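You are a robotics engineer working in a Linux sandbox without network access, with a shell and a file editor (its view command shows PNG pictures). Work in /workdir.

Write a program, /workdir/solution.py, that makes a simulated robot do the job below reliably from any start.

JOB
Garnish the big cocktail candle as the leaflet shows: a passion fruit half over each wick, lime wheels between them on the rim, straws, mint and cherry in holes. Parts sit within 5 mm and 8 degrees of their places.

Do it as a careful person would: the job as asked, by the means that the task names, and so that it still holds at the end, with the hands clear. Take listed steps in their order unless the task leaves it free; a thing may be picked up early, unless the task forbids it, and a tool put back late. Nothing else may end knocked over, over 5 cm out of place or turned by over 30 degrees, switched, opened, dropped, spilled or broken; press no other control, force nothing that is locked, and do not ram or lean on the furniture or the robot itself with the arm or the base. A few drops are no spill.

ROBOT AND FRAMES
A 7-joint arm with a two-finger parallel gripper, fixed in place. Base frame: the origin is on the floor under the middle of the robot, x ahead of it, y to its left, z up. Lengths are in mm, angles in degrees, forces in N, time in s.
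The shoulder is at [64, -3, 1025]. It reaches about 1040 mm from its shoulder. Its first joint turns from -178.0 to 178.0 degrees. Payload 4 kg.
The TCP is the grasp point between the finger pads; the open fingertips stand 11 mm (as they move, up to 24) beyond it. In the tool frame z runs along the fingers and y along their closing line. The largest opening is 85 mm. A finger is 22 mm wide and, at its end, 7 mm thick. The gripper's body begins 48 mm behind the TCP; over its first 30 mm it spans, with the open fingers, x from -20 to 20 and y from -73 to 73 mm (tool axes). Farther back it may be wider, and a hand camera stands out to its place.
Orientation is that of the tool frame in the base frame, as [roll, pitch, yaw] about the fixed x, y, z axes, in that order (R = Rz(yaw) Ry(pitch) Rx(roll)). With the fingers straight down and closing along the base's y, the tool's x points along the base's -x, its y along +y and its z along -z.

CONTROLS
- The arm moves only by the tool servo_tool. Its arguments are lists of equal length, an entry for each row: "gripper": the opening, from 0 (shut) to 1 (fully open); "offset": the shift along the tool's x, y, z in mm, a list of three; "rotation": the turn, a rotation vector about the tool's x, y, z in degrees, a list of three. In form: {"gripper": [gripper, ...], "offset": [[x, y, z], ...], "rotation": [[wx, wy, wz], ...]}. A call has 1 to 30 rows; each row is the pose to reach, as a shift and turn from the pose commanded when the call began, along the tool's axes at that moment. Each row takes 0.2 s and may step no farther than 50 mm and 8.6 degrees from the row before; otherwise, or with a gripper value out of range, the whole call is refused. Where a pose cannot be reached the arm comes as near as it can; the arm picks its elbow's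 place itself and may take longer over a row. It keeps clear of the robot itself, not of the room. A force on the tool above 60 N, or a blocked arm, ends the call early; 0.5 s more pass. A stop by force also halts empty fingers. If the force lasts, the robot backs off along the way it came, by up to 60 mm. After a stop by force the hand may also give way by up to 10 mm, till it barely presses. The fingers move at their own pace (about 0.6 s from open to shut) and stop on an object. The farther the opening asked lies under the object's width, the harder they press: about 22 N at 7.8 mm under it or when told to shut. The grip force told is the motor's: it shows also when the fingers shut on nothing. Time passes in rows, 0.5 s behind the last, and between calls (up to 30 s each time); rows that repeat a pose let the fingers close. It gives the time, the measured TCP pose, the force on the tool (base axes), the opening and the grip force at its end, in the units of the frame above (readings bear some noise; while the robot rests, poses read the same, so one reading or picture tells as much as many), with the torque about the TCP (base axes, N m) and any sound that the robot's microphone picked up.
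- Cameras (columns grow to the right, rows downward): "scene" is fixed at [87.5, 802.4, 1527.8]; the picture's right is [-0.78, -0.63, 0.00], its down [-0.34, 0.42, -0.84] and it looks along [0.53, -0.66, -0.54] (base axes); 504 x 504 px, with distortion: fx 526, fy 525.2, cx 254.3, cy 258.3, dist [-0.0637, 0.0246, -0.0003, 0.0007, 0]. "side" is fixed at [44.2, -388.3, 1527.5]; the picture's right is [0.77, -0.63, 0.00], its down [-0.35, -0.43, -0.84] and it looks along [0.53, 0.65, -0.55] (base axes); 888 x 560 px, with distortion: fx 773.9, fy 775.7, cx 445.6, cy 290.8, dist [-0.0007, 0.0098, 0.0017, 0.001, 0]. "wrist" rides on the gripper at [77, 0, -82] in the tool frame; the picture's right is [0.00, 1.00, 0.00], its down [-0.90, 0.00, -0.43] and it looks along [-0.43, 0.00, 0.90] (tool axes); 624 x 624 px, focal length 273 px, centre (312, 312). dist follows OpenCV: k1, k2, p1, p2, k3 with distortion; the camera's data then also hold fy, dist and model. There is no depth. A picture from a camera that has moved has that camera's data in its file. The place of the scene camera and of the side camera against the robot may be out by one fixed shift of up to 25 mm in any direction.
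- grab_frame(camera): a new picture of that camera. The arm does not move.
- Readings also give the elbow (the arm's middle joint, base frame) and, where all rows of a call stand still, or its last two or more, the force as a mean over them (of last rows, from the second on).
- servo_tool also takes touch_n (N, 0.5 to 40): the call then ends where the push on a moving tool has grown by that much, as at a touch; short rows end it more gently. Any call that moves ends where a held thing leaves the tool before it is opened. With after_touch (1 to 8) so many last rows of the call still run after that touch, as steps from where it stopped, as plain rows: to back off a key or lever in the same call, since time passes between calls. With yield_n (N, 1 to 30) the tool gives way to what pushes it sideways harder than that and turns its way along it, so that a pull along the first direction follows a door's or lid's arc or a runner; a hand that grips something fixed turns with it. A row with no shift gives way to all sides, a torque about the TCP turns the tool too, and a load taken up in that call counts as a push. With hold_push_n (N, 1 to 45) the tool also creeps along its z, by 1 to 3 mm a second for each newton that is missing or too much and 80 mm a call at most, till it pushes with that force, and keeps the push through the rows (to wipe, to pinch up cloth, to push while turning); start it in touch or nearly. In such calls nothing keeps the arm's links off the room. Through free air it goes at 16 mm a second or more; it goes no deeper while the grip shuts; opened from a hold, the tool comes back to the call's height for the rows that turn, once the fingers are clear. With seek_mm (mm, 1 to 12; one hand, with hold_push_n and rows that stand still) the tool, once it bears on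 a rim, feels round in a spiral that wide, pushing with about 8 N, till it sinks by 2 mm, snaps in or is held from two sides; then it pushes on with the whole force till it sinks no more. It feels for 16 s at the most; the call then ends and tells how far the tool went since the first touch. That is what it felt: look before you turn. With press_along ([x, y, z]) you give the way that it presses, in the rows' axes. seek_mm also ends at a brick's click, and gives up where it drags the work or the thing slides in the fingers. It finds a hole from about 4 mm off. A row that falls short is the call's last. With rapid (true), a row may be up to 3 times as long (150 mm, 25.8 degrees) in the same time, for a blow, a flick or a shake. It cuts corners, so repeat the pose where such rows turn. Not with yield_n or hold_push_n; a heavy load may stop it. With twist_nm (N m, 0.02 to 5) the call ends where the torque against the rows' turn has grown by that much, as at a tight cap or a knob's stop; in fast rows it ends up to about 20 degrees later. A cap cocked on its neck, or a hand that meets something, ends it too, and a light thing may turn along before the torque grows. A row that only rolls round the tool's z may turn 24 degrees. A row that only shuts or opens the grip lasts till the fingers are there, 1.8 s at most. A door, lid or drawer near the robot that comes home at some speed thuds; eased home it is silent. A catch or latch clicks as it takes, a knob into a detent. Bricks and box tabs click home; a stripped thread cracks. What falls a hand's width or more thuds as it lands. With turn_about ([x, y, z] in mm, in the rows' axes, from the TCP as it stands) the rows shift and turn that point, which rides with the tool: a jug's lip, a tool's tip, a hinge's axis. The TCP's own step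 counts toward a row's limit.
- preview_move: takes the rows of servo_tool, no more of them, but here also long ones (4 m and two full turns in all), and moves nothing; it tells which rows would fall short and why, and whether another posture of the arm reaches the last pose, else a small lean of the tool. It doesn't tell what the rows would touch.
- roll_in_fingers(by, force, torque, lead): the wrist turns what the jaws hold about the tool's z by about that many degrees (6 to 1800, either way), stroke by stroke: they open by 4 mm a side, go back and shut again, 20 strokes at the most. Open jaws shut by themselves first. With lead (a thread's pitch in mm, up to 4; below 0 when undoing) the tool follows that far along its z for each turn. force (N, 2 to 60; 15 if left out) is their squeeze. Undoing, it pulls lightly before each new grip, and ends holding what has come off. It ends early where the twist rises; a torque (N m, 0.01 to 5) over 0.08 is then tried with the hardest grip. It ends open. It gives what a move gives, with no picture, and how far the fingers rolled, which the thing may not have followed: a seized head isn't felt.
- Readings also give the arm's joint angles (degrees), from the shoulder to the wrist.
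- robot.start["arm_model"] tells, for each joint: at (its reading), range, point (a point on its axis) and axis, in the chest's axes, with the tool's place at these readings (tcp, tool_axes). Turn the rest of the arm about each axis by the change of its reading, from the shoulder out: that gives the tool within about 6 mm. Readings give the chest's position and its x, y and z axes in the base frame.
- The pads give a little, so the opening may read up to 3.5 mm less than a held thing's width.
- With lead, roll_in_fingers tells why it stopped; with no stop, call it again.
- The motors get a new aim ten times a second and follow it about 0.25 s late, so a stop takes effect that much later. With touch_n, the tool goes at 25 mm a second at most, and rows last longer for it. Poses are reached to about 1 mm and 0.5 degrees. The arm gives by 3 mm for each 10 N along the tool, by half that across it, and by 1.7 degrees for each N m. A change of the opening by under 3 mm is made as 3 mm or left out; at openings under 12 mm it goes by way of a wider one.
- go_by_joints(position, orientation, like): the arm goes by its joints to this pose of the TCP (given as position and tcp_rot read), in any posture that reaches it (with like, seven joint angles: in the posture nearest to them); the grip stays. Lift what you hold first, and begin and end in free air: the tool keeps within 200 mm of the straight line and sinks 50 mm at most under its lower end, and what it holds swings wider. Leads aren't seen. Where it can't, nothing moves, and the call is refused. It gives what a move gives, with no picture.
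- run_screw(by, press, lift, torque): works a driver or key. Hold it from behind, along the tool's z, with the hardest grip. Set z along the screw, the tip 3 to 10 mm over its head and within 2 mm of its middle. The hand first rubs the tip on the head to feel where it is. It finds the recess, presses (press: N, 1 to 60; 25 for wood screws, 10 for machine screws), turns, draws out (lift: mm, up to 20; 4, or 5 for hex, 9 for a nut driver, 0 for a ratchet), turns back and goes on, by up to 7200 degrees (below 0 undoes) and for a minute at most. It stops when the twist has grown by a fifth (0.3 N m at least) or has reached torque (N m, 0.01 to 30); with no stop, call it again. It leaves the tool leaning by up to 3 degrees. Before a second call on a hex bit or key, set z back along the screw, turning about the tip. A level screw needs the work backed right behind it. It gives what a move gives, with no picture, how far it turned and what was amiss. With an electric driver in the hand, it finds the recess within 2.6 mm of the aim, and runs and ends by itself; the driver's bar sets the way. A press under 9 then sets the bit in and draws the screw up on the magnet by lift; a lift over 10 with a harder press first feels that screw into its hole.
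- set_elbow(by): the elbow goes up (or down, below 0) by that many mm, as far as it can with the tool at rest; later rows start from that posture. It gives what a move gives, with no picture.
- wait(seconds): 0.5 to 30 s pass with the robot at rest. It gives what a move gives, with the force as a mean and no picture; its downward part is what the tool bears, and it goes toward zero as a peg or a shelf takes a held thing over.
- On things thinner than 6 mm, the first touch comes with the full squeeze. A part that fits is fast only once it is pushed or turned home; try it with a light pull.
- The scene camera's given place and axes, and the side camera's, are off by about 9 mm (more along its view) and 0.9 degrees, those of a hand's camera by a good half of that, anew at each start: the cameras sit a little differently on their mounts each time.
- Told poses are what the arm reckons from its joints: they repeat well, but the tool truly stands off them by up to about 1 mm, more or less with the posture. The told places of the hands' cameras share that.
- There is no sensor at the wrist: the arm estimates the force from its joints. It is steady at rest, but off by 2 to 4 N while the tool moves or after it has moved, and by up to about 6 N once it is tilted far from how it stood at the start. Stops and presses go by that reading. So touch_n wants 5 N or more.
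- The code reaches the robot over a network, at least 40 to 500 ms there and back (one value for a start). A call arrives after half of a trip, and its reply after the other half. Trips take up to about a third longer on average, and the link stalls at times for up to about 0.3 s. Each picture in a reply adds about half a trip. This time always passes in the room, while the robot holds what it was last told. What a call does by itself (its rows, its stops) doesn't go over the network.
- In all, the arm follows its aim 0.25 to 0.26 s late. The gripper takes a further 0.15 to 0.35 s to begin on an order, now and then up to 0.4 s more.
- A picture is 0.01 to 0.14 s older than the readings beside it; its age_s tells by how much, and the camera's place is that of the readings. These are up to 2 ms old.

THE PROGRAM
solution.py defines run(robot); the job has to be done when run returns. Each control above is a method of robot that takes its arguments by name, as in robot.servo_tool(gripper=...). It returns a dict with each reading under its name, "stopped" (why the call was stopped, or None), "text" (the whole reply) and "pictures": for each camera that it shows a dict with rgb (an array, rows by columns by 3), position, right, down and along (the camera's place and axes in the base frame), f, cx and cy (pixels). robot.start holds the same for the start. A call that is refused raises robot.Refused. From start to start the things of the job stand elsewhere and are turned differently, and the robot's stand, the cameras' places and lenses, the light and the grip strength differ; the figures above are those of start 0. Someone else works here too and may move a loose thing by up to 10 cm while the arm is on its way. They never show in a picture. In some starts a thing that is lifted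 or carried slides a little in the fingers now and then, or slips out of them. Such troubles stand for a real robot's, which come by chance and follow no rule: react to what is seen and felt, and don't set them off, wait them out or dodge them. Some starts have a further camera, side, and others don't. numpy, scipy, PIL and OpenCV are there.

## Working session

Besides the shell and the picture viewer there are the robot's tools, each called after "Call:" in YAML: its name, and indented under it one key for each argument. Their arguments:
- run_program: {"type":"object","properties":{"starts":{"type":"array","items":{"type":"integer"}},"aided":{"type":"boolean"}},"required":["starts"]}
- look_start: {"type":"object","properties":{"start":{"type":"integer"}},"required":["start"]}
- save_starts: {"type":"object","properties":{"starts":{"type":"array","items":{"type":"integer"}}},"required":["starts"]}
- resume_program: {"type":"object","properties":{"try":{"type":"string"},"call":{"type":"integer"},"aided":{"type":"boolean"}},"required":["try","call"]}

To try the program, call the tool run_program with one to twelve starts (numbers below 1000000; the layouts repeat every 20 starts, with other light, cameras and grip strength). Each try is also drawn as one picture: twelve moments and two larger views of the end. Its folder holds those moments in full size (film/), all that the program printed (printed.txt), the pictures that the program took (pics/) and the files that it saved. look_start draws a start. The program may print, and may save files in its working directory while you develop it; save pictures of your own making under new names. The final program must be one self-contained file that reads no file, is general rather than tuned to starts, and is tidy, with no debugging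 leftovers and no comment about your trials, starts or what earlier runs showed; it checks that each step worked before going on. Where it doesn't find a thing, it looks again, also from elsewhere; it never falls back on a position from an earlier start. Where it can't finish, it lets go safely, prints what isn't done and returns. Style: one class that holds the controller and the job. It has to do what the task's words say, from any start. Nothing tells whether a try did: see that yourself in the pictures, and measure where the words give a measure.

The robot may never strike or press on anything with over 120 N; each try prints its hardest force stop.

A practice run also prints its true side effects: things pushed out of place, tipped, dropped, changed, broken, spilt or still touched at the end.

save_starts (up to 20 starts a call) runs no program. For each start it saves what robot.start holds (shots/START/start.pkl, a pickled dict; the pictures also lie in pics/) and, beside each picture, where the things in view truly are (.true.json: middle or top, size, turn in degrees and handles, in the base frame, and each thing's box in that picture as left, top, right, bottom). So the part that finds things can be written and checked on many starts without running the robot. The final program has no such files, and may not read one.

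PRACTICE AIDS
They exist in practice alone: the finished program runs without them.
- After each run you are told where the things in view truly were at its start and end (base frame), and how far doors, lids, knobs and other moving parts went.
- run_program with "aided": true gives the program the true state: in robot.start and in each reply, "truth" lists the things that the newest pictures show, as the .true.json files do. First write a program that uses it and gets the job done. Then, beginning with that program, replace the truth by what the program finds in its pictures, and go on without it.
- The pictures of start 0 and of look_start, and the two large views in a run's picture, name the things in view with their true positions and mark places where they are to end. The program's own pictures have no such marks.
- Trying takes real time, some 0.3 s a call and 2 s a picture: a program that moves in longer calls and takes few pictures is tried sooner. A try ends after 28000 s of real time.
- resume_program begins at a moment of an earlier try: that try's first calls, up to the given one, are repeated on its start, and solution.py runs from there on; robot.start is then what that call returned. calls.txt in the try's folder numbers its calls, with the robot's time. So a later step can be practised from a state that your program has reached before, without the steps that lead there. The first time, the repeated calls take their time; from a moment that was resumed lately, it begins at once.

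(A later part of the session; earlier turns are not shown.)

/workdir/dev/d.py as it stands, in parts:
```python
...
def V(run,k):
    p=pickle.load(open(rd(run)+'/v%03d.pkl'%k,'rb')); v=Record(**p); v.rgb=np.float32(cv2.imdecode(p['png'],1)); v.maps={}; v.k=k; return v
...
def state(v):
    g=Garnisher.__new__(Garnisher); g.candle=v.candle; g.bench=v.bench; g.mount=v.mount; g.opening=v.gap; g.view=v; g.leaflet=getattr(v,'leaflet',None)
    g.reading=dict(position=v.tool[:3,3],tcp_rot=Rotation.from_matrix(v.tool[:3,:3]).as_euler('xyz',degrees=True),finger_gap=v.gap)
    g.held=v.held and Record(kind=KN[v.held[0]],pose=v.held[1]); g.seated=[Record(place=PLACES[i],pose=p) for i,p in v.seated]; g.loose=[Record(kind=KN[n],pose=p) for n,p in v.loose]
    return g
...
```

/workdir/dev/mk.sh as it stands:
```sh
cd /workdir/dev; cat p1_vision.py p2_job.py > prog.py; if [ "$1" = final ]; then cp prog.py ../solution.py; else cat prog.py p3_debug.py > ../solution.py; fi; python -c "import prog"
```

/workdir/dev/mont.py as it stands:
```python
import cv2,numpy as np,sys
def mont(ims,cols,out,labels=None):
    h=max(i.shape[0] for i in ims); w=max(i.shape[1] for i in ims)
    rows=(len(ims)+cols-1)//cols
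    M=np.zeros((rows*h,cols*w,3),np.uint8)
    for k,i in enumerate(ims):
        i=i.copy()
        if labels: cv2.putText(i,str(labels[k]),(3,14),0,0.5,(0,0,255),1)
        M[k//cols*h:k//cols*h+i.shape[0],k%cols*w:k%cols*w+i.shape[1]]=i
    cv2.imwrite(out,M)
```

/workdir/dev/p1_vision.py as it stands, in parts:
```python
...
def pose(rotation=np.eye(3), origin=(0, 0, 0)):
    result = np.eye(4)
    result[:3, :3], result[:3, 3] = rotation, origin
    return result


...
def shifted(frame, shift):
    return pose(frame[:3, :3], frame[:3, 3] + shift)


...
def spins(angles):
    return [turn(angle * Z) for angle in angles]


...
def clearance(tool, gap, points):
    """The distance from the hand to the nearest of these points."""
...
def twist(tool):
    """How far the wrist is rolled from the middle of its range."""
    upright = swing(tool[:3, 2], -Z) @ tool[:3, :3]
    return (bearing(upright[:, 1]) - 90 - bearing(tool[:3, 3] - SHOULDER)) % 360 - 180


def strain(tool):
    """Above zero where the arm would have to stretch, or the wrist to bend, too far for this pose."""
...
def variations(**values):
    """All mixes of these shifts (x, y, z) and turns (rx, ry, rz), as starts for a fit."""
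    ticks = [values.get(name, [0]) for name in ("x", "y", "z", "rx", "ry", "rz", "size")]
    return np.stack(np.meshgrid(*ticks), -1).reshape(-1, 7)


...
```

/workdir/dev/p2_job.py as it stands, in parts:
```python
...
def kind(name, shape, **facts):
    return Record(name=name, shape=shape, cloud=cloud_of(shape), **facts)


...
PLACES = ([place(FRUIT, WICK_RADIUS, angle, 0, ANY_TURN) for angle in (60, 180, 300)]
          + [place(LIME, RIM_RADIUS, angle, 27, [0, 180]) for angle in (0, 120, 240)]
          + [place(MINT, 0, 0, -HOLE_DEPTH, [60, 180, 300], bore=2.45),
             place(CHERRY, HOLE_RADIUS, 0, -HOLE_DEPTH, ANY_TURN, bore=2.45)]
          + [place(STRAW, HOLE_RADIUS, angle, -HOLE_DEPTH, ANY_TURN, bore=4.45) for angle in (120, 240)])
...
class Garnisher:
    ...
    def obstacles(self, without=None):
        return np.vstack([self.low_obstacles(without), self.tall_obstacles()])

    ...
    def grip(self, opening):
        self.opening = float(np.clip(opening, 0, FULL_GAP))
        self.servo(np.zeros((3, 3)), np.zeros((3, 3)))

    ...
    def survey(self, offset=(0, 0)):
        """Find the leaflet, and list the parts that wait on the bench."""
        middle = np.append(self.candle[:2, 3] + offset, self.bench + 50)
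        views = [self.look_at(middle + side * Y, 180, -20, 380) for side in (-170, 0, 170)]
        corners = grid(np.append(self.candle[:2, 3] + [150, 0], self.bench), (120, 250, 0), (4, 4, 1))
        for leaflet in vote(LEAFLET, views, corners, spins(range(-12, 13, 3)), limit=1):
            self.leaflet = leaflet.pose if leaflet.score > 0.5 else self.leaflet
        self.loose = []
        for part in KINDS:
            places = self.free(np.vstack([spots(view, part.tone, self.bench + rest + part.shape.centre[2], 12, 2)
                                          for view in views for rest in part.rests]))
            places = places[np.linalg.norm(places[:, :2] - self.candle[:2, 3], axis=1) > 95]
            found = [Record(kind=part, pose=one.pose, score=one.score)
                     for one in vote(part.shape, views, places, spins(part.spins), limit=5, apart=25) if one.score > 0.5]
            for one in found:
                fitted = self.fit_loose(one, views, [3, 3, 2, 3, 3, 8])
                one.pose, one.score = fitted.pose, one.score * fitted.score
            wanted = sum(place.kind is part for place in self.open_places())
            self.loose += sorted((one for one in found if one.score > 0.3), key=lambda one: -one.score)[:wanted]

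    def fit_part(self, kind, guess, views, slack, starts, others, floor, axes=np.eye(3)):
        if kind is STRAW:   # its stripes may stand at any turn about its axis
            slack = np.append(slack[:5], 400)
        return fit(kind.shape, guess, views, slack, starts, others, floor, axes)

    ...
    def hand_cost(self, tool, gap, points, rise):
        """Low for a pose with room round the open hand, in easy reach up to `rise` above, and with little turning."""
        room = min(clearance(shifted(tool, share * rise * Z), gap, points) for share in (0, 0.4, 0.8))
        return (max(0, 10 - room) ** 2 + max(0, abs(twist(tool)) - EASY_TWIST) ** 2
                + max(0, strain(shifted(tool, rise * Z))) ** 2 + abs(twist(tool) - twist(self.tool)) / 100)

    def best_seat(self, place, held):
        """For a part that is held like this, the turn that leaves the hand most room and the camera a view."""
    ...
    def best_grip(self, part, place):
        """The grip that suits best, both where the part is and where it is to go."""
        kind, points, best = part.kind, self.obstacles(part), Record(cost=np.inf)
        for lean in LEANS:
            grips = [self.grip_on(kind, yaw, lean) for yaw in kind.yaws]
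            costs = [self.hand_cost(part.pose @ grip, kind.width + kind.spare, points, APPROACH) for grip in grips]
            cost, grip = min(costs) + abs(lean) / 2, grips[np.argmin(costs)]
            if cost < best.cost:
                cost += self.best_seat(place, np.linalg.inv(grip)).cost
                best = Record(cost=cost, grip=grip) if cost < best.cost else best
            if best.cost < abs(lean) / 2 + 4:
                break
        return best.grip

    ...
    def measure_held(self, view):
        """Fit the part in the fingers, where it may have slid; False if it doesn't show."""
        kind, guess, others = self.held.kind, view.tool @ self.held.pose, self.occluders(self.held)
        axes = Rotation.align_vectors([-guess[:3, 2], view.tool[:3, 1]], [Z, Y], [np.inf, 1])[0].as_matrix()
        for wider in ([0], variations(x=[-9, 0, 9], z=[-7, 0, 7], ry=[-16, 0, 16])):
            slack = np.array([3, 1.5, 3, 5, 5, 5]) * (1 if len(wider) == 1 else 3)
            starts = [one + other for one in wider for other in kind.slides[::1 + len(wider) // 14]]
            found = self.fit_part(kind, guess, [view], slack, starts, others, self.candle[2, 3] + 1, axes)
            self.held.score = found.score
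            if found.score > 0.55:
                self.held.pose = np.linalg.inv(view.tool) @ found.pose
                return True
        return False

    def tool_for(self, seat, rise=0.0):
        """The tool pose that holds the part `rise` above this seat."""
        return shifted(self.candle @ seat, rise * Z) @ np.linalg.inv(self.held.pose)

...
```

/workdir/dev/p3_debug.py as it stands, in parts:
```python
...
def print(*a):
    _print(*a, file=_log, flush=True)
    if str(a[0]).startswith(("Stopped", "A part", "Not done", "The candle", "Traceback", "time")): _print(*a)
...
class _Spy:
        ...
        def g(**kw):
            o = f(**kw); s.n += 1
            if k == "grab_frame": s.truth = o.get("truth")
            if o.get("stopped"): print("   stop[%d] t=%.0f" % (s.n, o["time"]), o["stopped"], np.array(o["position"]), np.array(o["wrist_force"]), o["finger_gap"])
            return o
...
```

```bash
            if self.held:
                self.put_back()
        except (Trouble, Slipped) as trouble:
            print(f"A part could not be put back: {trouble or 'it slipped'}.")
        self.move(self.raised(shifted(self.tool, max(0, self.bench + 300 - self.tool[2, 3]) * Z)))

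    def run(self):
        try:
            self.get_ready()
            for _ in range(2 * len(PLACES)):
                if self.open_places():
                    self.garnish(self.open_places()[0])
        except (Trouble, self.robot.Refused) as trouble:
            print(f"Stopped: {trouble}.")
        self.withdraw()
        missing = ", ".join(place.kind.name for place in self.open_places())
        print(f"Not done; still to be placed: {missing}." if missing else "The candle is garnished.")


def run(robot):
    Garnisher(robot).run()
E
sed -i '/np.column_stack(\[np.cross(self.held.pose/d' p2_job.py
python - <<'E'
s=open('/workdir/dev/p3_debug.py').read()
s=s.replace('("Not done", "The candle"','("Stopped", "A part", "Not done", "The candle"')
s=s.replace('class _Dev(Garnisher):','def yaw_of(r): return (bearing(r[:3, 1]) - 90) % 360\nclass _Dev(Garnisher):')
s=s.replace('mount=self.mount, held','mount=self.mount, leaflet=self.leaflet, held')
s=s.replace('def examine(self, part):\n        g = super().examine(part)','def examine(self, part, place):\n        g = super().examine(part, place)')
s=s.replace('for p in self.loose)); return r','for p in self.loose), "leaflet", None if self.leaflet is None else self.leaflet[:2, 3], [np.array(t["centre"][:2]) - [96.5, 210] for t in self.robot.truth or [] if t["name"].startswith("garn")]); return r')
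s=s.replace('print("  take", r, self.reading["finger_gap"])','print("  take", r, "%.2f" % part.score, self.reading["finger_gap"], self.reading["joint angles"])')
s=s.replace('"%.2f" % part.score, np.array(part.off)','part.place.kind.name[:2], "%.2f %.1f %.1f" % (part.found.score, part.found.shift, part.found.tilt)')
s=s.replace('"z %.1f yaw %.0f gap %.1f" % ((view.tool @ self.held.pose)[2, 3] - self.candle[2, 3], yaw_of(view.tool[:3, :3]), view.gap)','"z %.1f yaw %.0f lean %.0f gap %.1f" % ((view.tool @ self.held.pose)[2, 3] - self.candle[2, 3], yaw_of(view.tool[:3, :3]), angle_between(view.tool[:3, 2], -Z), view.gap)')
s=s.replace('    def grip(self, o):','''    def move(self, target, *a, **k):
        r = super().move(target, *a, **k); e = np.linalg.norm((self.tool - target)[:3, 3])
        if r and e > 3: print("   SHORT c%d" % self.robot.n, "%.1f" % e, target[:3, 3], "strain %.0f twist %.0f" % (strain(target), twist(target)), self.reading["joint angles"])
        return r
    def grip(self, o):''')
open('/workdir/dev/p3_debug.py','w').write(s)
s=open('/workdir/dev/d.py').read()
s=s.replace("KINDS={k.name:k for k in (FRUIT,LIME,MINT,CHERRY,STRAW)}","KN={k.name:k for k in KINDS}").replace("KINDS[","KN[").replace("g.opening=v.gap","g.opening=v.gap; g.view=v; g.leaflet=getattr(v,'leaflet',None)")
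open('/workdir/dev/d.py','w').write(s)
E
sh mk.sh; cat > t9.py <<'E'
from d import *
for r,ks in [('008_start%d'%s,(10,11,12)) for s in (0,1,3,4)]+[('009_start%d'%s,(10,11,12)) for s in (5,7,8,9,10,12,13,14)]+[('009_start5',(40,41,42)),('009_start10',(21,22,23))]:
    vs=[V(r,k) for k in ks]; g=state(vs[0]); it=iter(vs); g.look_at=lambda *a: next(it,vs[-1]); t=time.time(); g.survey(); t=time.time()-t
    print(r,'%.1fs'%t,' | '.join('%s %.2f %.0f'%(p.kind.name[:2],p.score,np.linalg.norm(err(vs[1],p.kind,p.pose))) for p in g.loose), None if g.leaflet is None else (g.leaflet[:2,3]-np.array(tr(vs[2],'garn')[0]['centre'][:2])+[96.5,210]).round(), g.leaflet is None or round(bearing(g.leaflet[:3,0])))
E
python t9.py
```

```text
008_start0 1.3s pa 0.80 2 | pa 0.78 2 | pa 0.73 2 | li 0.74 1 | li 0.71 2 | li 0.69 2 | mi 0.45 5 | ch 0.76 2 | st 0.65 3 | st 0.62 3 [ 2. -1.] 0
008_start1 1.1s pa 0.86 4 | pa 0.81 4 | pa 0.64 4 | li 0.83 4 | li 0.82 4 | li 0.76 4 | mi 0.73 6 | ch 0.94 1 | st 0.78 3 | st 0.74 3 [ 5. -3.] 0
008_start3 1.1s pa 0.86 3 | pa 0.77 2 | pa 0.73 3 | li 0.89 2 | li 0.88 2 | li 0.77 2 | mi 0.81 4 | ch 0.95 2 | st 0.79 1 | st 0.76 1 [-2. -2.] 0
008_start4 1.1s pa 0.88 1 | pa 0.85 1 | pa 0.84 1 | li 0.79 0 | li 0.76 1 | li 0.71 1 | mi 0.57 3 | ch 0.88 3 | st 0.75 1 | st 0.73 1 [-2. -3.] 0
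009_start5 1.1s pa 0.91 2 | pa 0.91 2 | pa 0.88 1 | li 0.90 2 | li 0.88 2 | li 0.81 2 | mi 0.66 4 | ch 0.85 2 | st 0.70 2 | st 0.68 2 [-3.  1.] -3
009_start7 1.1s pa 0.86 2 | pa 0.82 2 | pa 0.77 2 | li 0.83 1 | li 0.79 2 | li 0.71 2 | mi 0.65 4 | ch 0.86 1 | st 0.76 2 | st 0.75 2 [-1. -1.] 0
009_start8 1.1s pa 0.81 2 | pa 0.77 2 | pa 0.75 2 | li 0.90 2 | li 0.80 1 | li 0.65 1 | mi 0.52 4 | ch 0.75 2 | st 0.65 2 | st 0.64 2 [ 5. 11.] 0
009_start9 1.2s pa 0.87 3 | pa 0.83 2 | pa 0.80 3 | li 0.83 2 | li 0.76 2 | li 0.73 2 | mi 0.55 5 | ch 0.69 2 | st 0.72 2 | st 0.69 3 [ 2. -3.] 0
009_start10 1.2s pa 0.86 1 | pa 0.85 1 | pa 0.85 1 | li 0.92 1 | li 0.82 2 | li 0.77 1 | mi 0.73 4 | ch 0.92 2 | st 0.78 1 | st 0.76 1 [ 2. -3.] 0
009_start12 1.1s pa 0.92 1 | pa 0.89 2 | pa 0.89 1 | li 0.83 1 | li 0.79 2 | li 0.77 1 | mi 0.54 4 | ch 0.76 2 | st 0.57 3 | st 0.49 2 [ 5. -5.] 0
009_start13 1.1s pa 0.91 2 | pa 0.89 2 | pa 0.79 2 | li 0.83 2 | li 0.74 2 | li 0.68 2 | mi 0.63 5 | ch 0.81 4 | st 0.71 3 | st 0.70 3 [-1. -3.] 0
009_start14 1.1s pa 0.92 1 | pa 0.85 1 | pa 0.85 1 | li 0.86 1 | li 0.85 1 | li 0.84 1 | mi 0.86 4 | ch 0.95 2 | st 0.78 2 | st 0.77 1 [ 0. -4.] 0
009_start5 1.4s pa 0.84 3 | li 0.79 2 | ch 0.90 4 | st 0.72 2 | st 0.72 2 [  1. 201.] 0
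009_start10 1.1s pa 0.83 1 | pa 0.82 1 | li 0.90 1 | li 0.84 2 | li 0.81 1 | mi 0.74 3 | ch 0.94 2 | st 0.76 0 | st 0.76 0 [ 2. -3.] 0
```

```bash
cd /workdir/dev; python - <<'E'
s=open('p2_job.py').read()
a=s.index('        for wider in ([0]'); b=s.index('    def tool_for')
s=s[:a]+'''        slack, floor = np.array([3, 1.5, 3, 5, 5, 5]), self.candle[2, 3] + 1
        found = self.fit_part(kind, guess, [view], slack, kind.slides, others, floor, axes)
        if found.score < 0.6:
            starts = [far + near for far in variations(x=[-9, 0, 9], z=[-7, 0, 7], ry=[-16, 0, 16]) for near in kind.slides[::2]]
            farther = self.fit_part(kind, guess, [view], 3 * slack, starts, others, floor, axes)
            found = farther if farther.score > found.score + 0.15 else found
        self.held.score = found.score
        if found.score > 0.45:
            self.held.pose = np.linalg.inv(view.tool) @ found.pose
        return found.score > 0.45

'''+s[b:]
s=s.replace('''spins(range(-12, 13, 3)), limit=1):
''','''spins(range(-12, 13, 3)), limit=int(not any(offset))):
''')
open('p2_job.py','w').write(s)
E
sh mk.sh; cat > t13.py <<'E'
from d import *
for s in (5,14,12,7):
    r='009_start%d'%s; vs=[V(r,k) for k in (10,11,12)]; g=state(vs[0]); it=iter(vs); g.look_at=lambda *a: next(it,vs[-1]); g.survey(); out=[]
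    for pl in PLACES:
        t=time.time(); part=max([p for p in g.loose if p.kind is pl.kind],key=lambda p:p.pose[0,3]); grip=g.best_grip(part,pl); o=g.best_seat(pl,np.linalg.inv(grip))
        T=part.pose@grip; S=g.candle@o.seat@np.linalg.inv(grip)
        print(s,pl.kind.name[:5],'lean %.0f'%(np.degrees(np.arcsin(grip[2,0]))),'pick twist %.0f strain %.0f clr %.0f'%(twist(T),strain(shifted(T,34*Z)),clearance(T,pl.kind.width+pl.kind.spare,g.obstacles(part))),'seat twist %.0f strain %.0f clr %.0f cost %.1f'%(twist(S),strain(shifted(S,44*Z)),clearance(S,pl.kind.width+12,g.obstacles()),o.cost),'%.1fs'%(time.time()-t))
        g.loose=[p for p in g.loose if p is not part]; g.seated.append(Record(place=pl,pose=o.seat))
E
python t13.py
```

```text
5 passi lean 16 pick twist 17 strain -32 clr 15 seat twist 55 strain -134 clr 3 cost 2.8 0.4s
5 passi lean 0 pick twist 15 strain -4 clr 12 seat twist 2 strain -4 clr 9 cost 5.1 0.3s
5 passi lean 0 pick twist 11 strain -50 clr 20 seat twist -62 strain -49 clr 9 cost 2.9 0.2s
5 lime  lean 16 pick twist 70 strain -13 clr 14 seat twist -4 strain -165 clr 6 cost 13.4 0.0s
5 lime  lean -8 pick twist 68 strain -14 clr 19 seat twist 123 strain -11 clr 6 cost 19.0 0.0s
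5 lime  lean -8 pick twist 65 strain -58 clr 20 seat twist -129 strain -8 clr 6 cost 19.3 0.0s
5 mint  lean 0 pick twist -26 strain -80 clr 20 seat twist 57 strain -11 clr 17 cost 0.4 0.0s
5 cherr lean 0 pick twist 8 strain -87 clr 20 seat twist 11 strain -56 clr 9 cost 0.6 0.3s
5 straw lean 8 pick twist 12 strain -42 clr 20 seat twist -19 strain 61 clr 6 cost 6.4 0.7s
5 straw lean 8 pick twist 21 strain -33 clr 20 seat twist 14 strain 67 clr 10 cost 6.1 0.7s
14 passi lean 16 pick twist 12 strain -28 clr 20 seat twist 47 strain -197 clr 3 cost 2.7 0.4s
14 passi lean 0 pick twist 9 strain -20 clr 15 seat twist -6 strain -69 clr 9 cost 5.2 0.3s
14 passi lean 0 pick twist 6 strain -67 clr 20 seat twist -70 strain -107 clr 9 cost 3.0 0.2s
14 lime  lean 8 pick twist 63 strain -29 clr 18 seat twist -13 strain -154 clr 6 cost 16.8 0.0s
14 lime  lean 8 pick twist 61 strain -74 clr 19 seat twist 117 strain -43 clr 6 cost 17.6 0.0s
14 lime  lean 8 pick twist 58 strain -117 clr 20 seat twist -137 strain -12 clr 6 cost 18.1 0.0s
14 mint  lean 0 pick twist -25 strain -119 clr 20 seat twist 50 strain -74 clr 17 cost 2.9 0.0s
14 cherr lean 0 pick twist 5 strain -120 clr 20 seat twist 3 strain -104 clr 9 cost 3.2 0.3s
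14 straw lean 0 pick twist 9 strain -39 clr 20 seat twist 93 strain -58 clr 14 cost 5.8 0.4s
14 straw lean 0 pick twist 6 strain -29 clr 20 seat twist -125 strain -47 clr 16 cost 6.4 0.4s
12 passi lean 0 pick twist 19 strain -14 clr 16 seat twist -135 strain -73 clr 9 cost 3.7 0.2s
12 passi lean 0 pick twist 17 strain -69 clr 15 seat twist -13 strain -119 clr 9 cost 2.5 0.2s
12 passi lean 0 pick twist 14 strain -119 clr 20 seat twist 102 strain -88 clr 9 cost 3.0 0.2s
12 lime  lean 8 pick twist 72 strain -56 clr 18 seat twist -15 strain -57 clr 6 cost 23.3 0.0s
12 lime  lean 8 pick twist 71 strain -101 clr 20 seat twist -86 strain -93 clr 6 cost 17.6 0.1s
12 lime  lean 8 pick twist -112 strain -121 clr 20 seat twist 49 strain -76 clr 6 cost 16.9 0.1s
12 mint  lean 0 pick twist -2 strain -128 clr 20 seat twist 103 strain -66 clr 17 cost 0.8 0.0s
12 cherr lean 0 pick twist 14 strain -108 clr 20 seat twist -31 strain -50 clr 9 cost 6.1 0.4s
12 straw lean 0 pick twist 15 strain -32 clr 20 seat twist -92 strain -72 clr 16 cost 6.1 0.4s
12 straw lean 0 pick twist 20 strain -60 clr 20 seat twist 21 strain -80 clr 13 cost 5.0 0.4s
7 passi lean 8 pick twist 17 strain -20 clr 20 seat twist 66 strain -135 clr 6 cost 2.5 0.3s
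7 passi lean 0 pick twist 14 strain -58 clr 14 seat twist 1 strain -57 clr 9 cost 5.0 0.3s
7 passi lean 0 pick twist 10 strain -103 clr 20 seat twist -51 strain -105 clr 9 cost 2.9 0.2s
7 lime  lean 8 pick twist 68 strain -49 clr 20 seat twist 8 strain -153 clr 6 cost 16.7 0.0s
7 lime  lean 8 pick twist 66 strain -95 clr 20 seat twist 133 strain -6 clr 6 cost 17.8 0.1s
7 lime  lean 8 pick twist 61 strain -139 clr 20 seat twist -121 strain -25 clr 6 cost 17.9 0.1s
7 mint  lean 0 pick twist -21 strain -106 clr 20 seat twist 68 strain -60 clr 17 cost 0.5 0.0s
7 cherr lean 0 pick twist 8 strain -108 clr 20 seat twist -8 strain -100 clr 9 cost 0.8 0.3s
7 straw lean 0 pick twist 14 strain -31 clr 20 seat twist 120 strain -38 clr 16 cost 6.1 0.4s
7 straw lean 0 pick twist 11 strain -19 clr 20 seat twist 23 strain -44 clr 9 cost 5.8 0.4s
```

```bash
cd /workdir/dev; python - <<'E'
s=open('p2_job.py').read()
s=s.replace("min(costs) + abs(lean) / 2, grips","min(costs) + abs(lean), grips").replace('''            if best.cost < abs(lean) / 2 + 4:
                break
''','').replace("max(0, 10 - room) ** 2","max(0, 9 - room) ** 2")
open('p2_job.py','w').write(s)
E
sh mk.sh; sed -i 's/S=g.candle@o.seat@np.linalg.inv(grip)/S=g.candle@o.seat@grip/' t13.py; python t13.py | head -20
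```

```text
5 passi lean 16 pick twist 17 strain -32 clr 15 seat twist 55 strain -97 clr 8 cost 0.7 0.5s
5 passi lean 0 pick twist 15 strain -4 clr 12 seat twist 2 strain -4 clr 9 cost 3.2 0.3s
5 passi lean 0 pick twist 11 strain -50 clr 20 seat twist -62 strain -49 clr 9 cost 1.0 0.3s
5 lime  lean 8 pick twist 69 strain 1 clr 18 seat twist -4 strain -125 clr 6 cost 9.6 0.0s
5 lime  lean -8 pick twist 68 strain -14 clr 19 seat twist 123 strain -11 clr 6 cost 11.5 0.0s
5 lime  lean -8 pick twist 65 strain -58 clr 20 seat twist -129 strain -8 clr 6 cost 11.9 0.0s
5 mint  lean 0 pick twist -26 strain -80 clr 20 seat twist 56 strain -11 clr 13 cost 0.4 0.1s
5 cherr lean 0 pick twist 8 strain -87 clr 20 seat twist 11 strain -56 clr 9 cost 0.0 0.5s
5 straw lean 8 pick twist 12 strain -42 clr 20 seat twist -20 strain -29 clr 9 cost 5.3 0.8s
5 straw lean 8 pick twist 21 strain -33 clr 20 seat twist 13 strain -27 clr 9 cost 5.0 0.6s
14 passi lean 16 pick twist 12 strain -28 clr 20 seat twist 47 strain -169 clr 8 cost 0.6 0.5s
14 passi lean 0 pick twist 9 strain -20 clr 15 seat twist -6 strain -69 clr 9 cost 3.2 0.3s
14 passi lean 0 pick twist 6 strain -67 clr 20 seat twist -70 strain -107 clr 9 cost 1.0 0.3s
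14 lime  lean 0 pick twist 63 strain -11 clr 17 seat twist -13 strain -114 clr 5 cost 17.0 0.0s
14 lime  lean 0 pick twist 61 strain -55 clr 18 seat twist 116 strain -60 clr 5 cost 17.8 0.0s
14 lime  lean 0 pick twist 58 strain -97 clr 20 seat twist -137 strain -40 clr 5 cost 18.2 0.0s
14 mint  lean 0 pick twist -25 strain -119 clr 20 seat twist 48 strain -71 clr 13 cost 2.9 0.1s
14 cherr lean 0 pick twist 5 strain -120 clr 20 seat twist 3 strain -104 clr 9 cost 2.6 0.4s
14 straw lean 0 pick twist 9 strain -39 clr 20 seat twist 93 strain -58 clr 14 cost 5.8 0.4s
14 straw lean 0 pick twist 6 strain -29 clr 20 seat twist 85 strain -47 clr 9 cost 5.7 0.4s
```

Call:
run_program:
  starts: [5,9,12,13,14,15,16,17]
  aided: true

```text
start 5: the program ran to its end; ended at 778 s after 435 calls; force stops 0; side effects: none; picture: runs/010_start5/film.png
truly, at the start (base frame, mm): big cocktail candle middle [646.0, 28.0, 956.0], turned -91.0 degrees; passion fruit half middle [562.0, 340.0, 919.0], turned 8.0 degrees; passion fruit half middle [632.0, 329.0, 919.0], turned -90.0 degrees; passion fruit half middle [698.0, 329.0, 919.0], turned -90.0 degrees; lime wheel middle [574.0, 238.0, 937.0], turned -90.0 degrees; lime wheel middle [632.0, 239.0, 937.0], turned -90.0 degrees; lime wheel middle [690.0, 239.0, 937.0], turned -90.0 degrees; striped wax straw middle [668.0, -153.0, 961.0], turned -100.0 degrees; striped wax straw middle [654.0, -232.0, 961.0], turned -100.0 degrees; cherry pick middle [574.0, -219.0, 946.0], turned -100.0 degrees; mint sprig middle [588.0, -140.0, 955.0], turned -100.0 degrees; pick board middle [622.0, -185.0, 915.0], turned -100.0 degrees
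truly, at the end (base frame, mm): big cocktail candle middle [646.0, 28.0, 956.0], turned -91.0 degrees; passion fruit half middle [683.0, 28.0, 989.0], turned -112.0 degrees; passion fruit half middle [629.0, 59.0, 989.0], turned 141.0 degrees; passion fruit half middle [629.0, -2.0, 989.0], turned -29.0 degrees; lime wheel middle [686.0, 95.0, 1005.0], turned 62.0 degrees; lime wheel middle [684.0, -39.0, 1005.0], turned -60.0 degrees; lime wheel middle [569.0, 29.0, 1005.0], turned -180.0 degrees; striped wax straw middle [667.0, 62.0, 1005.0], turned -53.0 degrees; striped wax straw middle [666.0, -7.0, 1005.0], turned -115.0 degrees; cherry pick middle [607.0, 29.0, 990.0], turned 10.0 degrees; mint sprig middle [648.0, 28.0, 999.0], turned -1.0 degrees; pick board middle [622.0, -185.0, 915.0], turned -100.0 degrees; garnish leaflet middle [860.0, 265.0, 1033.0], turned -90.0 degrees; fruit board middle [632.0, 284.0, 917.0], turned -90.0 degrees; steel pouring jug middle [959.0, -16.0, 978.0], turned 38.0 degrees; waxy teaspoon middle [871.0, -175.0, 907.0], turned -1.0 degrees
truly, parts that move: kitchen scale tare button slides from 0 (shut) to 2 (open) mm: -0 at the start, -0 to -0 on the way, -0 at the end
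The candle is garnished.
time 777.4 calls 435 pictures 97

start 9: the program ran to its end; ended at 624 s after 460 calls; force stops 0; side effects: none; picture: runs/010_start9/film.png
truly, at the start (base frame, mm): big cocktail candle middle [520.0, 101.0, 956.0], turned -115.0 degrees; passion fruit half middle [464.0, 375.0, 919.0], turned -90.0 degrees; passion fruit half middle [530.0, 375.0, 919.0], turned -90.0 degrees; passion fruit half middle [600.0, 365.0, 919.0], turned -100.0 degrees; lime wheel middle [472.0, 285.0, 937.0], turned -90.0 degrees; lime wheel middle [530.0, 285.0, 937.0], turned -90.0 degrees; lime wheel middle [588.0, 285.0, 937.0], turned -90.0 degrees; striped wax straw middle [555.0, -87.0, 961.0], turned -81.0 degrees; striped wax straw middle [568.0, -165.0, 961.0], turned -81.0 degrees; cherry pick middle [488.0, -180.0, 946.0], turned -81.0 degrees; mint sprig middle [475.0, -101.0, 955.0], turned -81.0 degrees; pick board middle [522.0, -132.0, 915.0], turned -81.0 degrees
truly, at the end (base frame, mm): big cocktail candle middle [520.0, 101.0, 956.0], turned -115.0 degrees; passion fruit half middle [491.0, 81.0, 989.0], turned -77.0 degrees; passion fruit half middle [552.0, 86.0, 989.0], turned 15.0 degrees; passion fruit half middle [517.0, 137.0, 989.0], turned 45.0 degrees; lime wheel middle [584.0, 146.0, 1005.0], turned -147.0 degrees; lime wheel middle [526.0, 24.0, 1005.0], turned 94.0 degrees; lime wheel middle [450.0, 135.0, 1005.0], turned -26.0 degrees; striped wax straw middle [523.0, 61.0, 1005.0], turned -90.0 degrees; striped wax straw middle [552.0, 124.0, 1005.0], turned -147.0 degrees; cherry pick middle [485.0, 119.0, 990.0], turned -86.0 degrees; mint sprig middle [521.0, 99.0, 998.0], turned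 -27.0 degrees; pick board middle [522.0, -132.0, 915.0], turned -81.0 degrees; fruit board middle [530.0, 330.0, 917.0], turned -90.0 degrees; garnish leaflet middle [760.0, 315.0, 1033.0], turned -90.0 degrees; steel pouring jug middle [859.0, 34.0, 978.0], turned 38.0 degrees
truly, parts that move: kitchen scale tare button slides from 0 (shut) to 2 (open) mm: -0 at the start, -0 to -0 on the way, -0 at the end
The candle is garnished.
time 624.1 calls 460 pictures 99

start 12: the program ran to its end; ended at 597 s after 456 calls; force stops 0; side effects: none; picture: runs/010_start12/film.png
truly, at the start (base frame, mm): big cocktail candle middle [576.0, -16.0, 956.0], turned 71.0 degrees; passion fruit half middle [514.0, 275.0, 919.0], turned -90.0 degrees; passion fruit half middle [580.0, 275.0, 919.0], turned -90.0 degrees; passion fruit half middle [646.0, 275.0, 919.0], turned -90.0 degrees; lime wheel middle [522.0, 185.0, 937.0], turned -90.0 degrees; lime wheel middle [580.0, 185.0, 937.0], turned -90.0 degrees; lime wheel middle [638.0, 185.0, 937.0], turned -90.0 degrees; striped wax straw middle [593.0, -175.0, 961.0], turned -84.0 degrees; striped wax straw middle [601.0, -254.0, 961.0], turned -84.0 degrees; cherry pick middle [520.0, -264.0, 946.0], turned -84.0 degrees; mint sprig middle [512.0, -184.0, 955.0], turned -84.0 degrees; pick board middle [557.0, -219.0, 915.0], turned -84.0 degrees
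truly, at the end (base frame, mm): big cocktail candle middle [576.0, -16.0, 956.0], turned 71.0 degrees; passion fruit half middle [582.0, -51.0, 989.0], turned 1.0 degrees; passion fruit half middle [604.0, 7.0, 989.0], turned 141.0 degrees; passion fruit half middle [542.0, -4.0, 989.0], turned -16.0 degrees; lime wheel middle [518.0, -66.0, 1005.0], turned 41.0 degrees; lime wheel middle [650.0, -42.0, 1005.0], turned 161.0 degrees; lime wheel middle [562.0, 60.0, 1005.0], turned 101.0 degrees; striped wax straw middle [546.0, -42.0, 1005.0], turned -19.0 degrees; striped wax straw middle [569.0, 23.0, 1005.0], turned -79.0 degrees; cherry pick middle [615.0, -29.0, 990.0], turned 179.0 degrees; mint sprig middle [578.0, -15.0, 998.0], turned 41.0 degrees; pick board middle [557.0, -219.0, 915.0], turned -84.0 degrees; fruit board middle [580.0, 230.0, 917.0], turned -90.0 degrees; garnish leaflet middle [822.0, 215.0, 1033.0], turned -90.0 degrees; steel pouring jug middle [909.0, -66.0, 978.0], turned 38.0 degrees; waxy teaspoon middle [821.0, -225.0, 907.0], turned -1.0 degrees
truly, parts that move: kitchen scale tare button slides from 0 (shut) to 2 (open) mm: -0 at the start, -0 to -0 on the way, -0 at the end
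The candle is garnished.
time 596.9 calls 456 pictures 107

start 13: the program ran to its end; ended at 792 s after 496 calls; force stops 0; side effects: none; picture: runs/010_start13/film.png
truly, at the start (base frame, mm): big cocktail candle middle [555.0, 14.0, 956.0], turned 180.0 degrees; passion fruit half middle [527.0, 298.0, 919.0], turned -94.0 degrees; passion fruit half middle [592.0, 293.0, 919.0], turned -94.0 degrees; passion fruit half middle [658.0, 288.0, 919.0], turned -94.0 degrees; lime wheel middle [528.0, 207.0, 937.0], turned -94.0 degrees; lime wheel middle [586.0, 203.0, 937.0], turned -94.0 degrees; lime wheel middle [644.0, 199.0, 937.0], turned -94.0 degrees; striped wax straw middle [623.0, -180.0, 961.0], turned -95.0 degrees; striped wax straw middle [617.0, -260.0, 961.0], turned -95.0 degrees; cherry pick middle [535.0, -254.0, 946.0], turned -95.0 degrees; mint sprig middle [542.0, -174.0, 955.0], turned -95.0 degrees; pick board middle [580.0, -216.0, 915.0], turned -95.0 degrees
truly, at the end (base frame, mm): big cocktail candle middle [555.0, 14.0, 956.0], turned 180.0 degrees; passion fruit half middle [524.0, 32.0, 989.0], turned -134.0 degrees; passion fruit half middle [555.0, -22.0, 989.0], turned -15.0 degrees; passion fruit half middle [586.0, 31.0, 989.0], turned 167.0 degrees; lime wheel middle [487.0, -24.0, 1005.0], turned 29.0 degrees; lime wheel middle [556.0, 91.0, 1005.0], turned 88.0 degrees; lime wheel middle [622.0, -25.0, 1005.0], turned 147.0 degrees; striped wax straw middle [589.0, -7.0, 1005.0], turned 42.0 degrees; striped wax straw middle [520.0, -6.0, 1005.0], turned 27.0 degrees; cherry pick middle [555.0, 53.0, 990.0], turned 125.0 degrees; mint sprig middle [557.0, 14.0, 998.0], turned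 30.0 degrees; fruit board middle [589.0, 248.0, 917.0], turned -94.0 degrees; pick board middle [580.0, -216.0, 915.0], turned -95.0 degrees; garnish leaflet middle [810.0, 215.0, 1033.0], turned -90.0 degrees; steel pouring jug middle [909.0, -66.0, 978.0], turned 38.0 degrees
truly, parts that move: kitchen scale tare button slides from 0 (shut) to 2 (open) mm: -0 at the start, -0 to -0 on the way, -0 at the end
The candle is garnished.
time 792.2 calls 496 pictures 106

start 14: the program ran to its end; ended at 579 s after 414 calls; force stops 0; side effects: none; picture: runs/010_start14/film.png
truly, at the start (base frame, mm): big cocktail candle middle [568.0, 77.0, 956.0], turned -93.0 degrees; passion fruit half middle [514.0, 375.0, 919.0], turned -90.0 degrees; passion fruit half middle [580.0, 375.0, 919.0], turned -90.0 degrees; passion fruit half middle [665.0, 394.0, 919.0], turned -68.0 degrees; lime wheel middle [522.0, 285.0, 937.0], turned -90.0 degrees; lime wheel middle [580.0, 285.0, 937.0], turned -90.0 degrees; lime wheel middle [638.0, 285.0, 937.0], turned -90.0 degrees; striped wax straw middle [637.0, -100.0, 961.0], turned -95.0 degrees; striped wax straw middle [630.0, -180.0, 961.0], turned -95.0 degrees; cherry pick middle [549.0, -174.0, 946.0], turned -95.0 degrees; mint sprig middle [556.0, -94.0, 955.0], turned -95.0 degrees; pick board middle [594.0, -137.0, 915.0], turned -95.0 degrees
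truly, at the end (base frame, mm): big cocktail candle middle [568.0, 77.0, 956.0], turned -93.0 degrees; passion fruit half middle [604.0, 75.0, 989.0], turned -140.0 degrees; passion fruit half middle [551.0, 108.0, 989.0], turned -165.0 degrees; passion fruit half middle [549.0, 47.0, 989.0], turned -24.0 degrees; lime wheel middle [603.0, 8.0, 1005.0], turned -63.0 degrees; lime wheel middle [490.0, 80.0, 1005.0], turned -3.0 degrees; lime wheel middle [609.0, 142.0, 1005.0], turned 57.0 degrees; striped wax straw middle [587.0, 41.0, 1005.0], turned 6.0 degrees; striped wax straw middle [589.0, 111.0, 1005.0], turned -86.0 degrees; cherry pick middle [528.0, 79.0, 990.0], turned 11.0 degrees; mint sprig middle [572.0, 77.0, 998.0], turned -2.0 degrees; pick board middle [594.0, -136.0, 915.0], turned -95.0 degrees; fruit board middle [580.0, 330.0, 917.0], turned -90.0 degrees; garnish leaflet middle [810.0, 315.0, 1033.0], turned -90.0 degrees; steel pouring jug middle [909.0, 34.0, 978.0], turned 38.0 degrees; waxy teaspoon middle [821.0, -125.0, 907.0], turned -1.0 degrees
truly, parts that move: kitchen scale tare button slides from 0 (shut) to 2 (open) mm: -0 at the start, -0 to -0 on the way, -0 at the end
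The candle is garnished.
time 578.7 calls 414 pictures 90

start 15: the program ran to its end; ended at 619 s after 415 calls; force stops 0; side effects: none; picture: runs/010_start15/film.png
truly, at the start (base frame, mm): big cocktail candle middle [530.0, -52.0, 956.0], turned -69.0 degrees; passion fruit half middle [464.0, 244.0, 919.0], turned -90.0 degrees; passion fruit half middle [530.0, 244.0, 919.0], turned -90.0 degrees; passion fruit half middle [596.0, 244.0, 919.0], turned -90.0 degrees; lime wheel middle [473.0, 154.0, 937.0], turned -90.0 degrees; lime wheel middle [531.0, 154.0, 937.0], turned -90.0 degrees; lime wheel middle [589.0, 154.0, 937.0], turned -90.0 degrees; striped wax straw middle [574.0, -209.0, 961.0], turned -90.0 degrees; striped wax straw middle [575.0, -289.0, 961.0], turned -90.0 degrees; cherry pick middle [493.0, -291.0, 946.0], turned -90.0 degrees; mint sprig middle [493.0, -211.0, 955.0], turned -90.0 degrees; fruit board middle [530.0, 199.0, 917.0], turned -90.0 degrees; pick board middle [535.0, -249.0, 915.0], turned -90.0 degrees; garnish leaflet middle [760.0, 165.0, 1033.0], turned -90.0 degrees
truly, at the end (base frame, mm): big cocktail candle middle [530.0, -52.0, 956.0], turned -69.0 degrees; passion fruit half middle [502.0, -29.0, 989.0], turned -170.0 degrees; passion fruit half middle [525.0, -88.0, 989.0], turned -20.0 degrees; passion fruit half middle [564.0, -39.0, 989.0], turned -172.0 degrees; lime wheel middle [542.0, 24.0, 1005.0], turned -97.0 degrees; lime wheel middle [459.0, -81.0, 1005.0], turned 24.0 degrees; lime wheel middle [590.0, -102.0, 1005.0], turned 144.0 degrees; striped wax straw middle [561.0, -77.0, 1005.0], turned -165.0 degrees; striped wax straw middle [537.0, -12.0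, 1005.0], turned -63.0 degrees; cherry pick middle [493.0, -66.0, 990.0], turned -19.0 degrees; mint sprig middle [533.0, -50.0, 998.0], turned 21.0 degrees; pick board middle [534.0, -249.0, 915.0], turned -90.0 degrees; garnish leaflet middle [760.0, 165.0, 1033.0], turned -90.0 degrees; fruit board middle [530.0, 199.0, 917.0], turned -90.0 degrees; steel pouring jug middle [859.0, -116.0, 978.0], turned 38.0 degrees
truly, parts that move: kitchen scale tare button slides from 0 (shut) to 2 (open) mm: -0 at the start, -0 to -0 on the way, -0 at the end
The candle is garnished.
time 619.2 calls 415 pictures 91

start 16: the program ran to its end; ended at 585 s after 415 calls; force stops 0; side effects: none; picture: runs/010_start16/film.png
truly, at the start (base frame, mm): big cocktail candle middle [428.0, 2.0, 956.0], turned 38.0 degrees; passion fruit half middle [359.0, 293.0, 919.0], turned -88.0 degrees; passion fruit half middle [425.0, 295.0, 919.0], turned -88.0 degrees; passion fruit half middle [491.0, 297.0, 919.0], turned -88.0 degrees; lime wheel middle [369.0, 203.0, 937.0], turned -88.0 degrees; lime wheel middle [427.0, 205.0, 937.0], turned -88.0 degrees; lime wheel middle [485.0, 206.0, 937.0], turned -88.0 degrees; striped wax straw middle [479.0, -193.0, 961.0], turned -88.0 degrees; striped wax straw middle [482.0, -273.0, 961.0], turned -88.0 degrees; cherry pick middle [400.0, -277.0, 946.0], turned -88.0 degrees; mint sprig middle [397.0, -197.0, 955.0], turned -88.0 degrees; pick board middle [440.0, -234.0, 915.0], turned -88.0 degrees; fruit board middle [426.0, 250.0, 917.0], turned -88.0 degrees; waxy teaspoon middle [671.0, -225.0, 907.0], turned -1.0 degrees; garnish leaflet middle [660.0, 215.0, 1033.0], turned -90.0 degrees
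truly, at the end (base frame, mm): big cocktail candle middle [428.0, 2.0, 956.0], turned 38.0 degrees; passion fruit half middle [414.0, -31.0, 989.0], turned -31.0 degrees; passion fruit half middle [405.0, 30.0, 989.0], turned -180.0 degrees; passion fruit half middle [463.0, 7.0, 989.0], turned -80.0 degrees; lime wheel middle [351.0, -9.0, 1005.0], turned 8.0 degrees; lime wheel middle [475.0, -60.0, 1005.0], turned -55.0 degrees; lime wheel middle [457.0, 73.0, 1005.0], turned 65.0 degrees; striped wax straw middle [388.0, -4.0, 1005.0], turned -12.0 degrees; striped wax straw middle [442.0, 39.0, 1005.0], turned 114.0 degrees; cherry pick middle [453.0, -30.0, 990.0], turned -8.0 degrees; mint sprig middle [431.0, 3.0, 998.0], turned 9.0 degrees; garnish leaflet middle [660.0, 215.0, 1033.0], turned -90.0 degrees; pick board middle [440.0, -234.0, 915.0], turned -88.0 degrees; fruit board middle [426.0, 250.0, 917.0], turned -88.0 degrees; steel pouring jug middle [759.0, -66.0, 978.0], turned 38.0 degrees; waxy teaspoon middle [671.0, -225.0, 907.0], turned -1.0 degrees
truly, parts that move: kitchen scale tare button slides from 0 (shut) to 2 (open) mm: -0 at the start, -0 to -0 on the way, -0 at the end
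The candle is garnished.
time 585.3 calls 415 pictures 91

start 17: the program ran to its end; ended at 634 s after 459 calls; force stops 0; side effects: none; picture: runs/010_start17/film.png
truly, at the start (base frame, mm): big cocktail candle middle [497.0, 72.0, 956.0], turned -104.0 degrees; passion fruit half middle [398.0, 377.0, 919.0], turned -26.0 degrees; passion fruit half middle [480.0, 375.0, 919.0], turned -90.0 degrees; passion fruit half middle [546.0, 375.0, 919.0], turned -90.0 degrees; lime wheel middle [422.0, 285.0, 937.0], turned -90.0 degrees; lime wheel middle [480.0, 285.0, 937.0], turned -90.0 degrees; lime wheel middle [538.0, 285.0, 937.0], turned -90.0 degrees; striped wax straw middle [520.0, -93.0, 961.0], turned -88.0 degrees; striped wax straw middle [522.0, -173.0, 961.0], turned -88.0 degrees; cherry pick middle [441.0, -176.0, 946.0], turned -88.0 degrees; mint sprig middle [438.0, -96.0, 955.0], turned -89.0 degrees; fruit board middle [480.0, 330.0, 917.0], turned -90.0 degrees
truly, at the end (base frame, mm): big cocktail candle middle [497.0, 72.0, 956.0], turned -104.0 degrees; passion fruit half middle [488.0, 107.0, 989.0], turned -109.0 degrees; passion fruit half middle [472.0, 46.0, 989.0], turned -55.0 degrees; passion fruit half middle [532.0, 64.0, 989.0], turned -173.0 degrees; lime wheel middle [550.0, 129.0, 1005.0], turned -137.0 degrees; lime wheel middle [422.0, 92.0, 1005.0], turned -15.0 degrees; lime wheel middle [518.0, -2.0, 1005.0], turned -76.0 degrees; striped wax straw middle [509.0, 33.0, 1005.0], turned -98.0 degrees; striped wax straw middle [525.0, 100.0, 1005.0], turned -138.0 degrees; cherry pick middle [460.0, 82.0, 990.0], turned -102.0 degrees; mint sprig middle [500.0, 70.0, 998.0],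 turned -14.0 degrees; pick board middle [481.0, -134.0, 915.0], turned -88.0 degrees; garnish leaflet middle [710.0, 315.0, 1033.0], turned -90.0 degrees; fruit board middle [480.0, 330.0, 917.0], turned -90.0 degrees; steel pouring jug middle [809.0, 34.0, 978.0], turned 38.0 degrees; waxy teaspoon middle [721.0, -125.0, 907.0], turned -1.0 degrees
truly, parts that move: kitchen scale tare button slides from 0 (shut) to 2 (open) mm: -0 at the start, -0 to -0 on the way, -0 at the end
The candle is garnished.
time 634.2 calls 459 pictures 104
```

```bash
cd /workdir/dev; cat > an.py <<'E'
import sys,re,glob,numpy as np
for f in sorted(glob.glob('/workdir/runs/%s*/log.txt'%sys.argv[1])):
    L=open(f).read().splitlines(); print('==',f.split('/')[-2],L[-1]); ns=0
    for l in L:
        show=False
        if l.startswith('survey'): ns+=1; show=ns>1 or l.count('|')!=9
        elif 'held v' in l:
            m=re.search(r'held v\d+ (\S+) .*moved \[(.*?)\] \[(.*?)\]',l); a=np.array(m.group(2).split(),float); b=np.array(m.group(3).split(),float)
            show=np.linalg.norm(a)>3.5 or np.linalg.norm(b[:2])>4.5 or float(m.group(1))<0.62
        elif 'sits v' in l:
            m=re.search(r'(True|False) \w\w (\S+) (\S+) (\S+)',l); show=m.group(1)=='False' or float(m.group(2))<0.55 or float(m.group(3))>4.2 or float(m.group(4))>6
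        elif 'stop[' in l: show='changed by as much' not in l
        elif l.startswith('examine'): show=float(re.search(r' (\d\.\d\d) ',l).group(1))<0.7
        elif l.startswith('  take'): show='False' in l or float(l.split()[2])<0.6
        elif 'track v' in l: show='True' not in l or np.linalg.norm(np.array(re.search(r'\[(.*)\]',l).group(1).split(),float))>2
        elif l.startswith(('  shut','cal v','The candle','time')): show=False
        else: show=True
        if show: print(l[:230])
E
python an.py 010; cat ../runs/010_start17/printed.txt
```

```text
== 010_start12 time 596.9 calls 456 pictures 107
survey v11 1.4s pa 0.94 [514 275] | pa 0.93 [646 276] | pa 0.88 [580 275] | li 0.87 [580 185] | li 0.81 [639 186] | li 0.80 [522 185] | mi 0.56 [ 513 -181] | ch 0.74 [ 521 -265] | st 0.58 [ 603 -253] leaflet [730.3   0.2] [array([
examine v13 c28 t=40 passion fruit half 0.42 err [-0.2  0.4  0.2] tilt 0.5/0 None
survey v16 1.3s pa 0.91 [580 276] | pa 0.88 [646 276] | pa 0.85 [514 276] | li 0.87 [580 185] | li 0.80 [522 186] | li 0.80 [639 185] | mi 0.54 [ 513 -181] | ch 0.77 [ 521 -266] | st 0.65 [ 602 -257] | st 0.54 [ 594 -172] leaflet 
examine v18 c38 t=52 passion fruit half 0.42 err [-0.   0.7 -0.2] tilt 0.3/0 None
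survey v21 1.4s pa 0.92 [580 275] | pa 0.89 [646 276] | pa 0.86 [514 275] | li 0.85 [581 186] | li 0.81 [522 186] | li 0.80 [639 186] | mi 0.54 [ 513 -181] | ch 0.78 [ 522 -265] | st 0.60 [ 603 -252] | st 0.60 [ 594 -173] leaflet 
examine v23 c48 t=65 passion fruit half 0.44 err [-0.   0.6  0.3] tilt 0.9/0 None
survey v26 1.2s pa 0.90 [580 275] | pa 0.87 [646 275] | pa 0.79 [514 275] | li 0.83 [580 186] | li 0.81 [639 186] | li 0.74 [522 186] | mi 0.52 [ 513 -180] | ch 0.82 [ 522 -265] | st 0.70 [ 602 -253] | st 0.60 [ 594 -172] leaflet 
  held v67 0.98 err [-0.4  0.7  0.7] tilt 0.8/0 moved [-0.4  0.9 12.9] [-0.7  0.6 -1. ] z 76.5 yaw 221 lean 0 gap 7.2
== 010_start13 time 792.2 calls 496 pictures 106
  held v66 0.78 err [-0.8 -2.3 -0.7] tilt 5.3/6 moved [ 0.9  0.2 -0.6] [0.4 5.  1. ] z 65.6 yaw 269 lean 6 gap 34.0
== 010_start14 time 578.7 calls 414 pictures 90
  held v36 0.94 err [ 1.2  0.4 -2.3] tilt 0.3/1 moved [ 0.5 -0.3  3.7] [ 0.  -0.2 -0.4] z 76.0 yaw 177 lean 0 gap 6.8
  held v44 1.00 err [-0.1 -0.  -0.5] tilt 0.0/1 moved [ 0.6 -0.2  5.3] [-0.   0.3  0.5] z 60.2 yaw 296 lean 1 gap 6.8
   SHORT c279 3.2 [ 571.8   68.4 1042.4] strain -101 twist -70 [13.0, 29.1, 9.9, 68.0, -4.7, 83.3, -66.5]
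   SHORT c282 3.0 [ 572.1   68.2 1079.6] strain -79 twist -70 [12.9, 28.7, 10.0, 62.8, -4.8, 89.0, -66.6]
== 010_start15 time 619.2 calls 415 pictures 91
   SHORT c284 3.1 [ 537.5  -57.3 1041.1] strain -126 twist -32 [-0.5, 24.0, 9.7, 76.4, -3.6, 79.9, -28.9]
   SHORT c405 3.4 [ 535.9   -9.8 1090.3] strain -96 twist -78 [9.3, 22.5, 16.6, 71.3, -5.9, 86.7, -73.2]
== 010_start16 time 585.3 calls 415 pictures 91
   SHORT c164 3.1 [ 475.4  -60.  1065.6] strain -124 twist 134 [-42.8, 23.0, -51.8, 83.6, 18.1, 82.9, 116.0]
  held v44 0.81 err [ 1.3 -0.9 -1. ] tilt 0.4/1 moved [2.  0.3 3.9] [0.6 0.  0.1] z 84.6 yaw 68 lean 0 gap 6.8
   SHORT c323 3.0 [ 452.2  -29.8 1067.4] strain -137 twist 112 [-10.6, 10.8, -7.9, 91.2, 2.1, 76.5, 110.2]
== 010_start17 time 634.2 calls 459 pictures 104
survey v11 1.5s pa 0.87 [478 375] | pa 0.87 [544 376] | li 0.95 [537 286] | li 0.82 [478 286] | li 0.73 [420 286] | mi 0.51 [438 -93] | ch 0.85 [ 442 -178] | st 0.66 [520 -91] | st 0.58 [ 523 -172] leaflet [615.3 100.1] [array([61
survey v28 1.2s li 0.96 [536 286] | li 0.85 [478 286] | li 0.81 [420 286] | mi 0.55 [438 -93] | ch 0.78 [ 441 -178] | st 0.66 [ 522 -171] | st 0.63 [519 -91] leaflet [615.3 100.1] [array([613.5, 105. ])]
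survey v31 1.7s li 0.90 [537 286] | li 0.83 [420 286] | li 0.80 [478 286] | mi 0.54 [438 -93] | ch 0.81 [ 441 -178] | st 0.70 [520 -91] | st 0.55 [ 523 -171] leaflet [611.2 199.9] [array([613.5, 105. ])]
survey v34 1.4s pa 0.64 [396 377] | li 0.78 [478 286] | li 0.73 [536 286] | li 0.71 [420 286] | mi 0.53 [438 -93] | ch 0.79 [ 442 -178] | st 0.70 [520 -92] | st 0.66 [ 522 -171] leaflet [611.2 199.9] [array([613.5, 105. ])]
   SHORT c328 3.4 [ 502.9   78.2 1079.7] strain -112 twist 37 [-12.0, 21.4, -31.4, 77.6, 9.7, 82.9, 28.6]
== 010_start5 time 777.4 calls 435 pictures 97
  take False 0.13 54.4 [29.4, 56.3, -2.4, 29.6, 2.4, 94.9, -0.7]
survey v31 1.8s pa 0.83 [679 297] | li 0.87 [691 238] | li 0.85 [633 238] | li 0.83 [576 238] | mi 0.68 [ 589 -138] | ch 0.79 [ 574 -221] | st 0.69 [ 655 -231] | st 0.67 [ 669 -152] leaflet [764.1 148.4] [array([763.5,  55. ])]
   SHORT c183 3.6 [ 565.4   29.  1066.5] strain -171 twist -3 [4.5, 16.3, 1.0, 86.0, 0.8, 62.2, -3.8]
   SHORT c223 3.4 [ 683.   -37.  1067.9] strain -18 twist 123 [-6.2, 44.7, -19.4, 38.6, 20.9, 94.8, 114.8]
   SHORT c301 3.1 [ 650.2   20.3 1042.1] strain -41 twist -64 [5.7, 40.3, 9.8, 48.3, -6.5, 91.1, -60.2]
   SHORT c304 3.0 [ 650.3   19.8 1079.3] strain -22 twist -64 [5.3, 40.8, 10.0, 41.6, -6.7, 97.3, -60.6]
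   SHORT c385 3.1 [ 662.6   -6.3 1094.4] strain -38 twist -20 [2.1, 35.8, 3.7, 48.4, 0.3, 87.8, -19.8]
== 010_start9 time 624.1 calls 460 pictures 99
The candle is garnished.
time 634.2 calls 459 pictures 104
```

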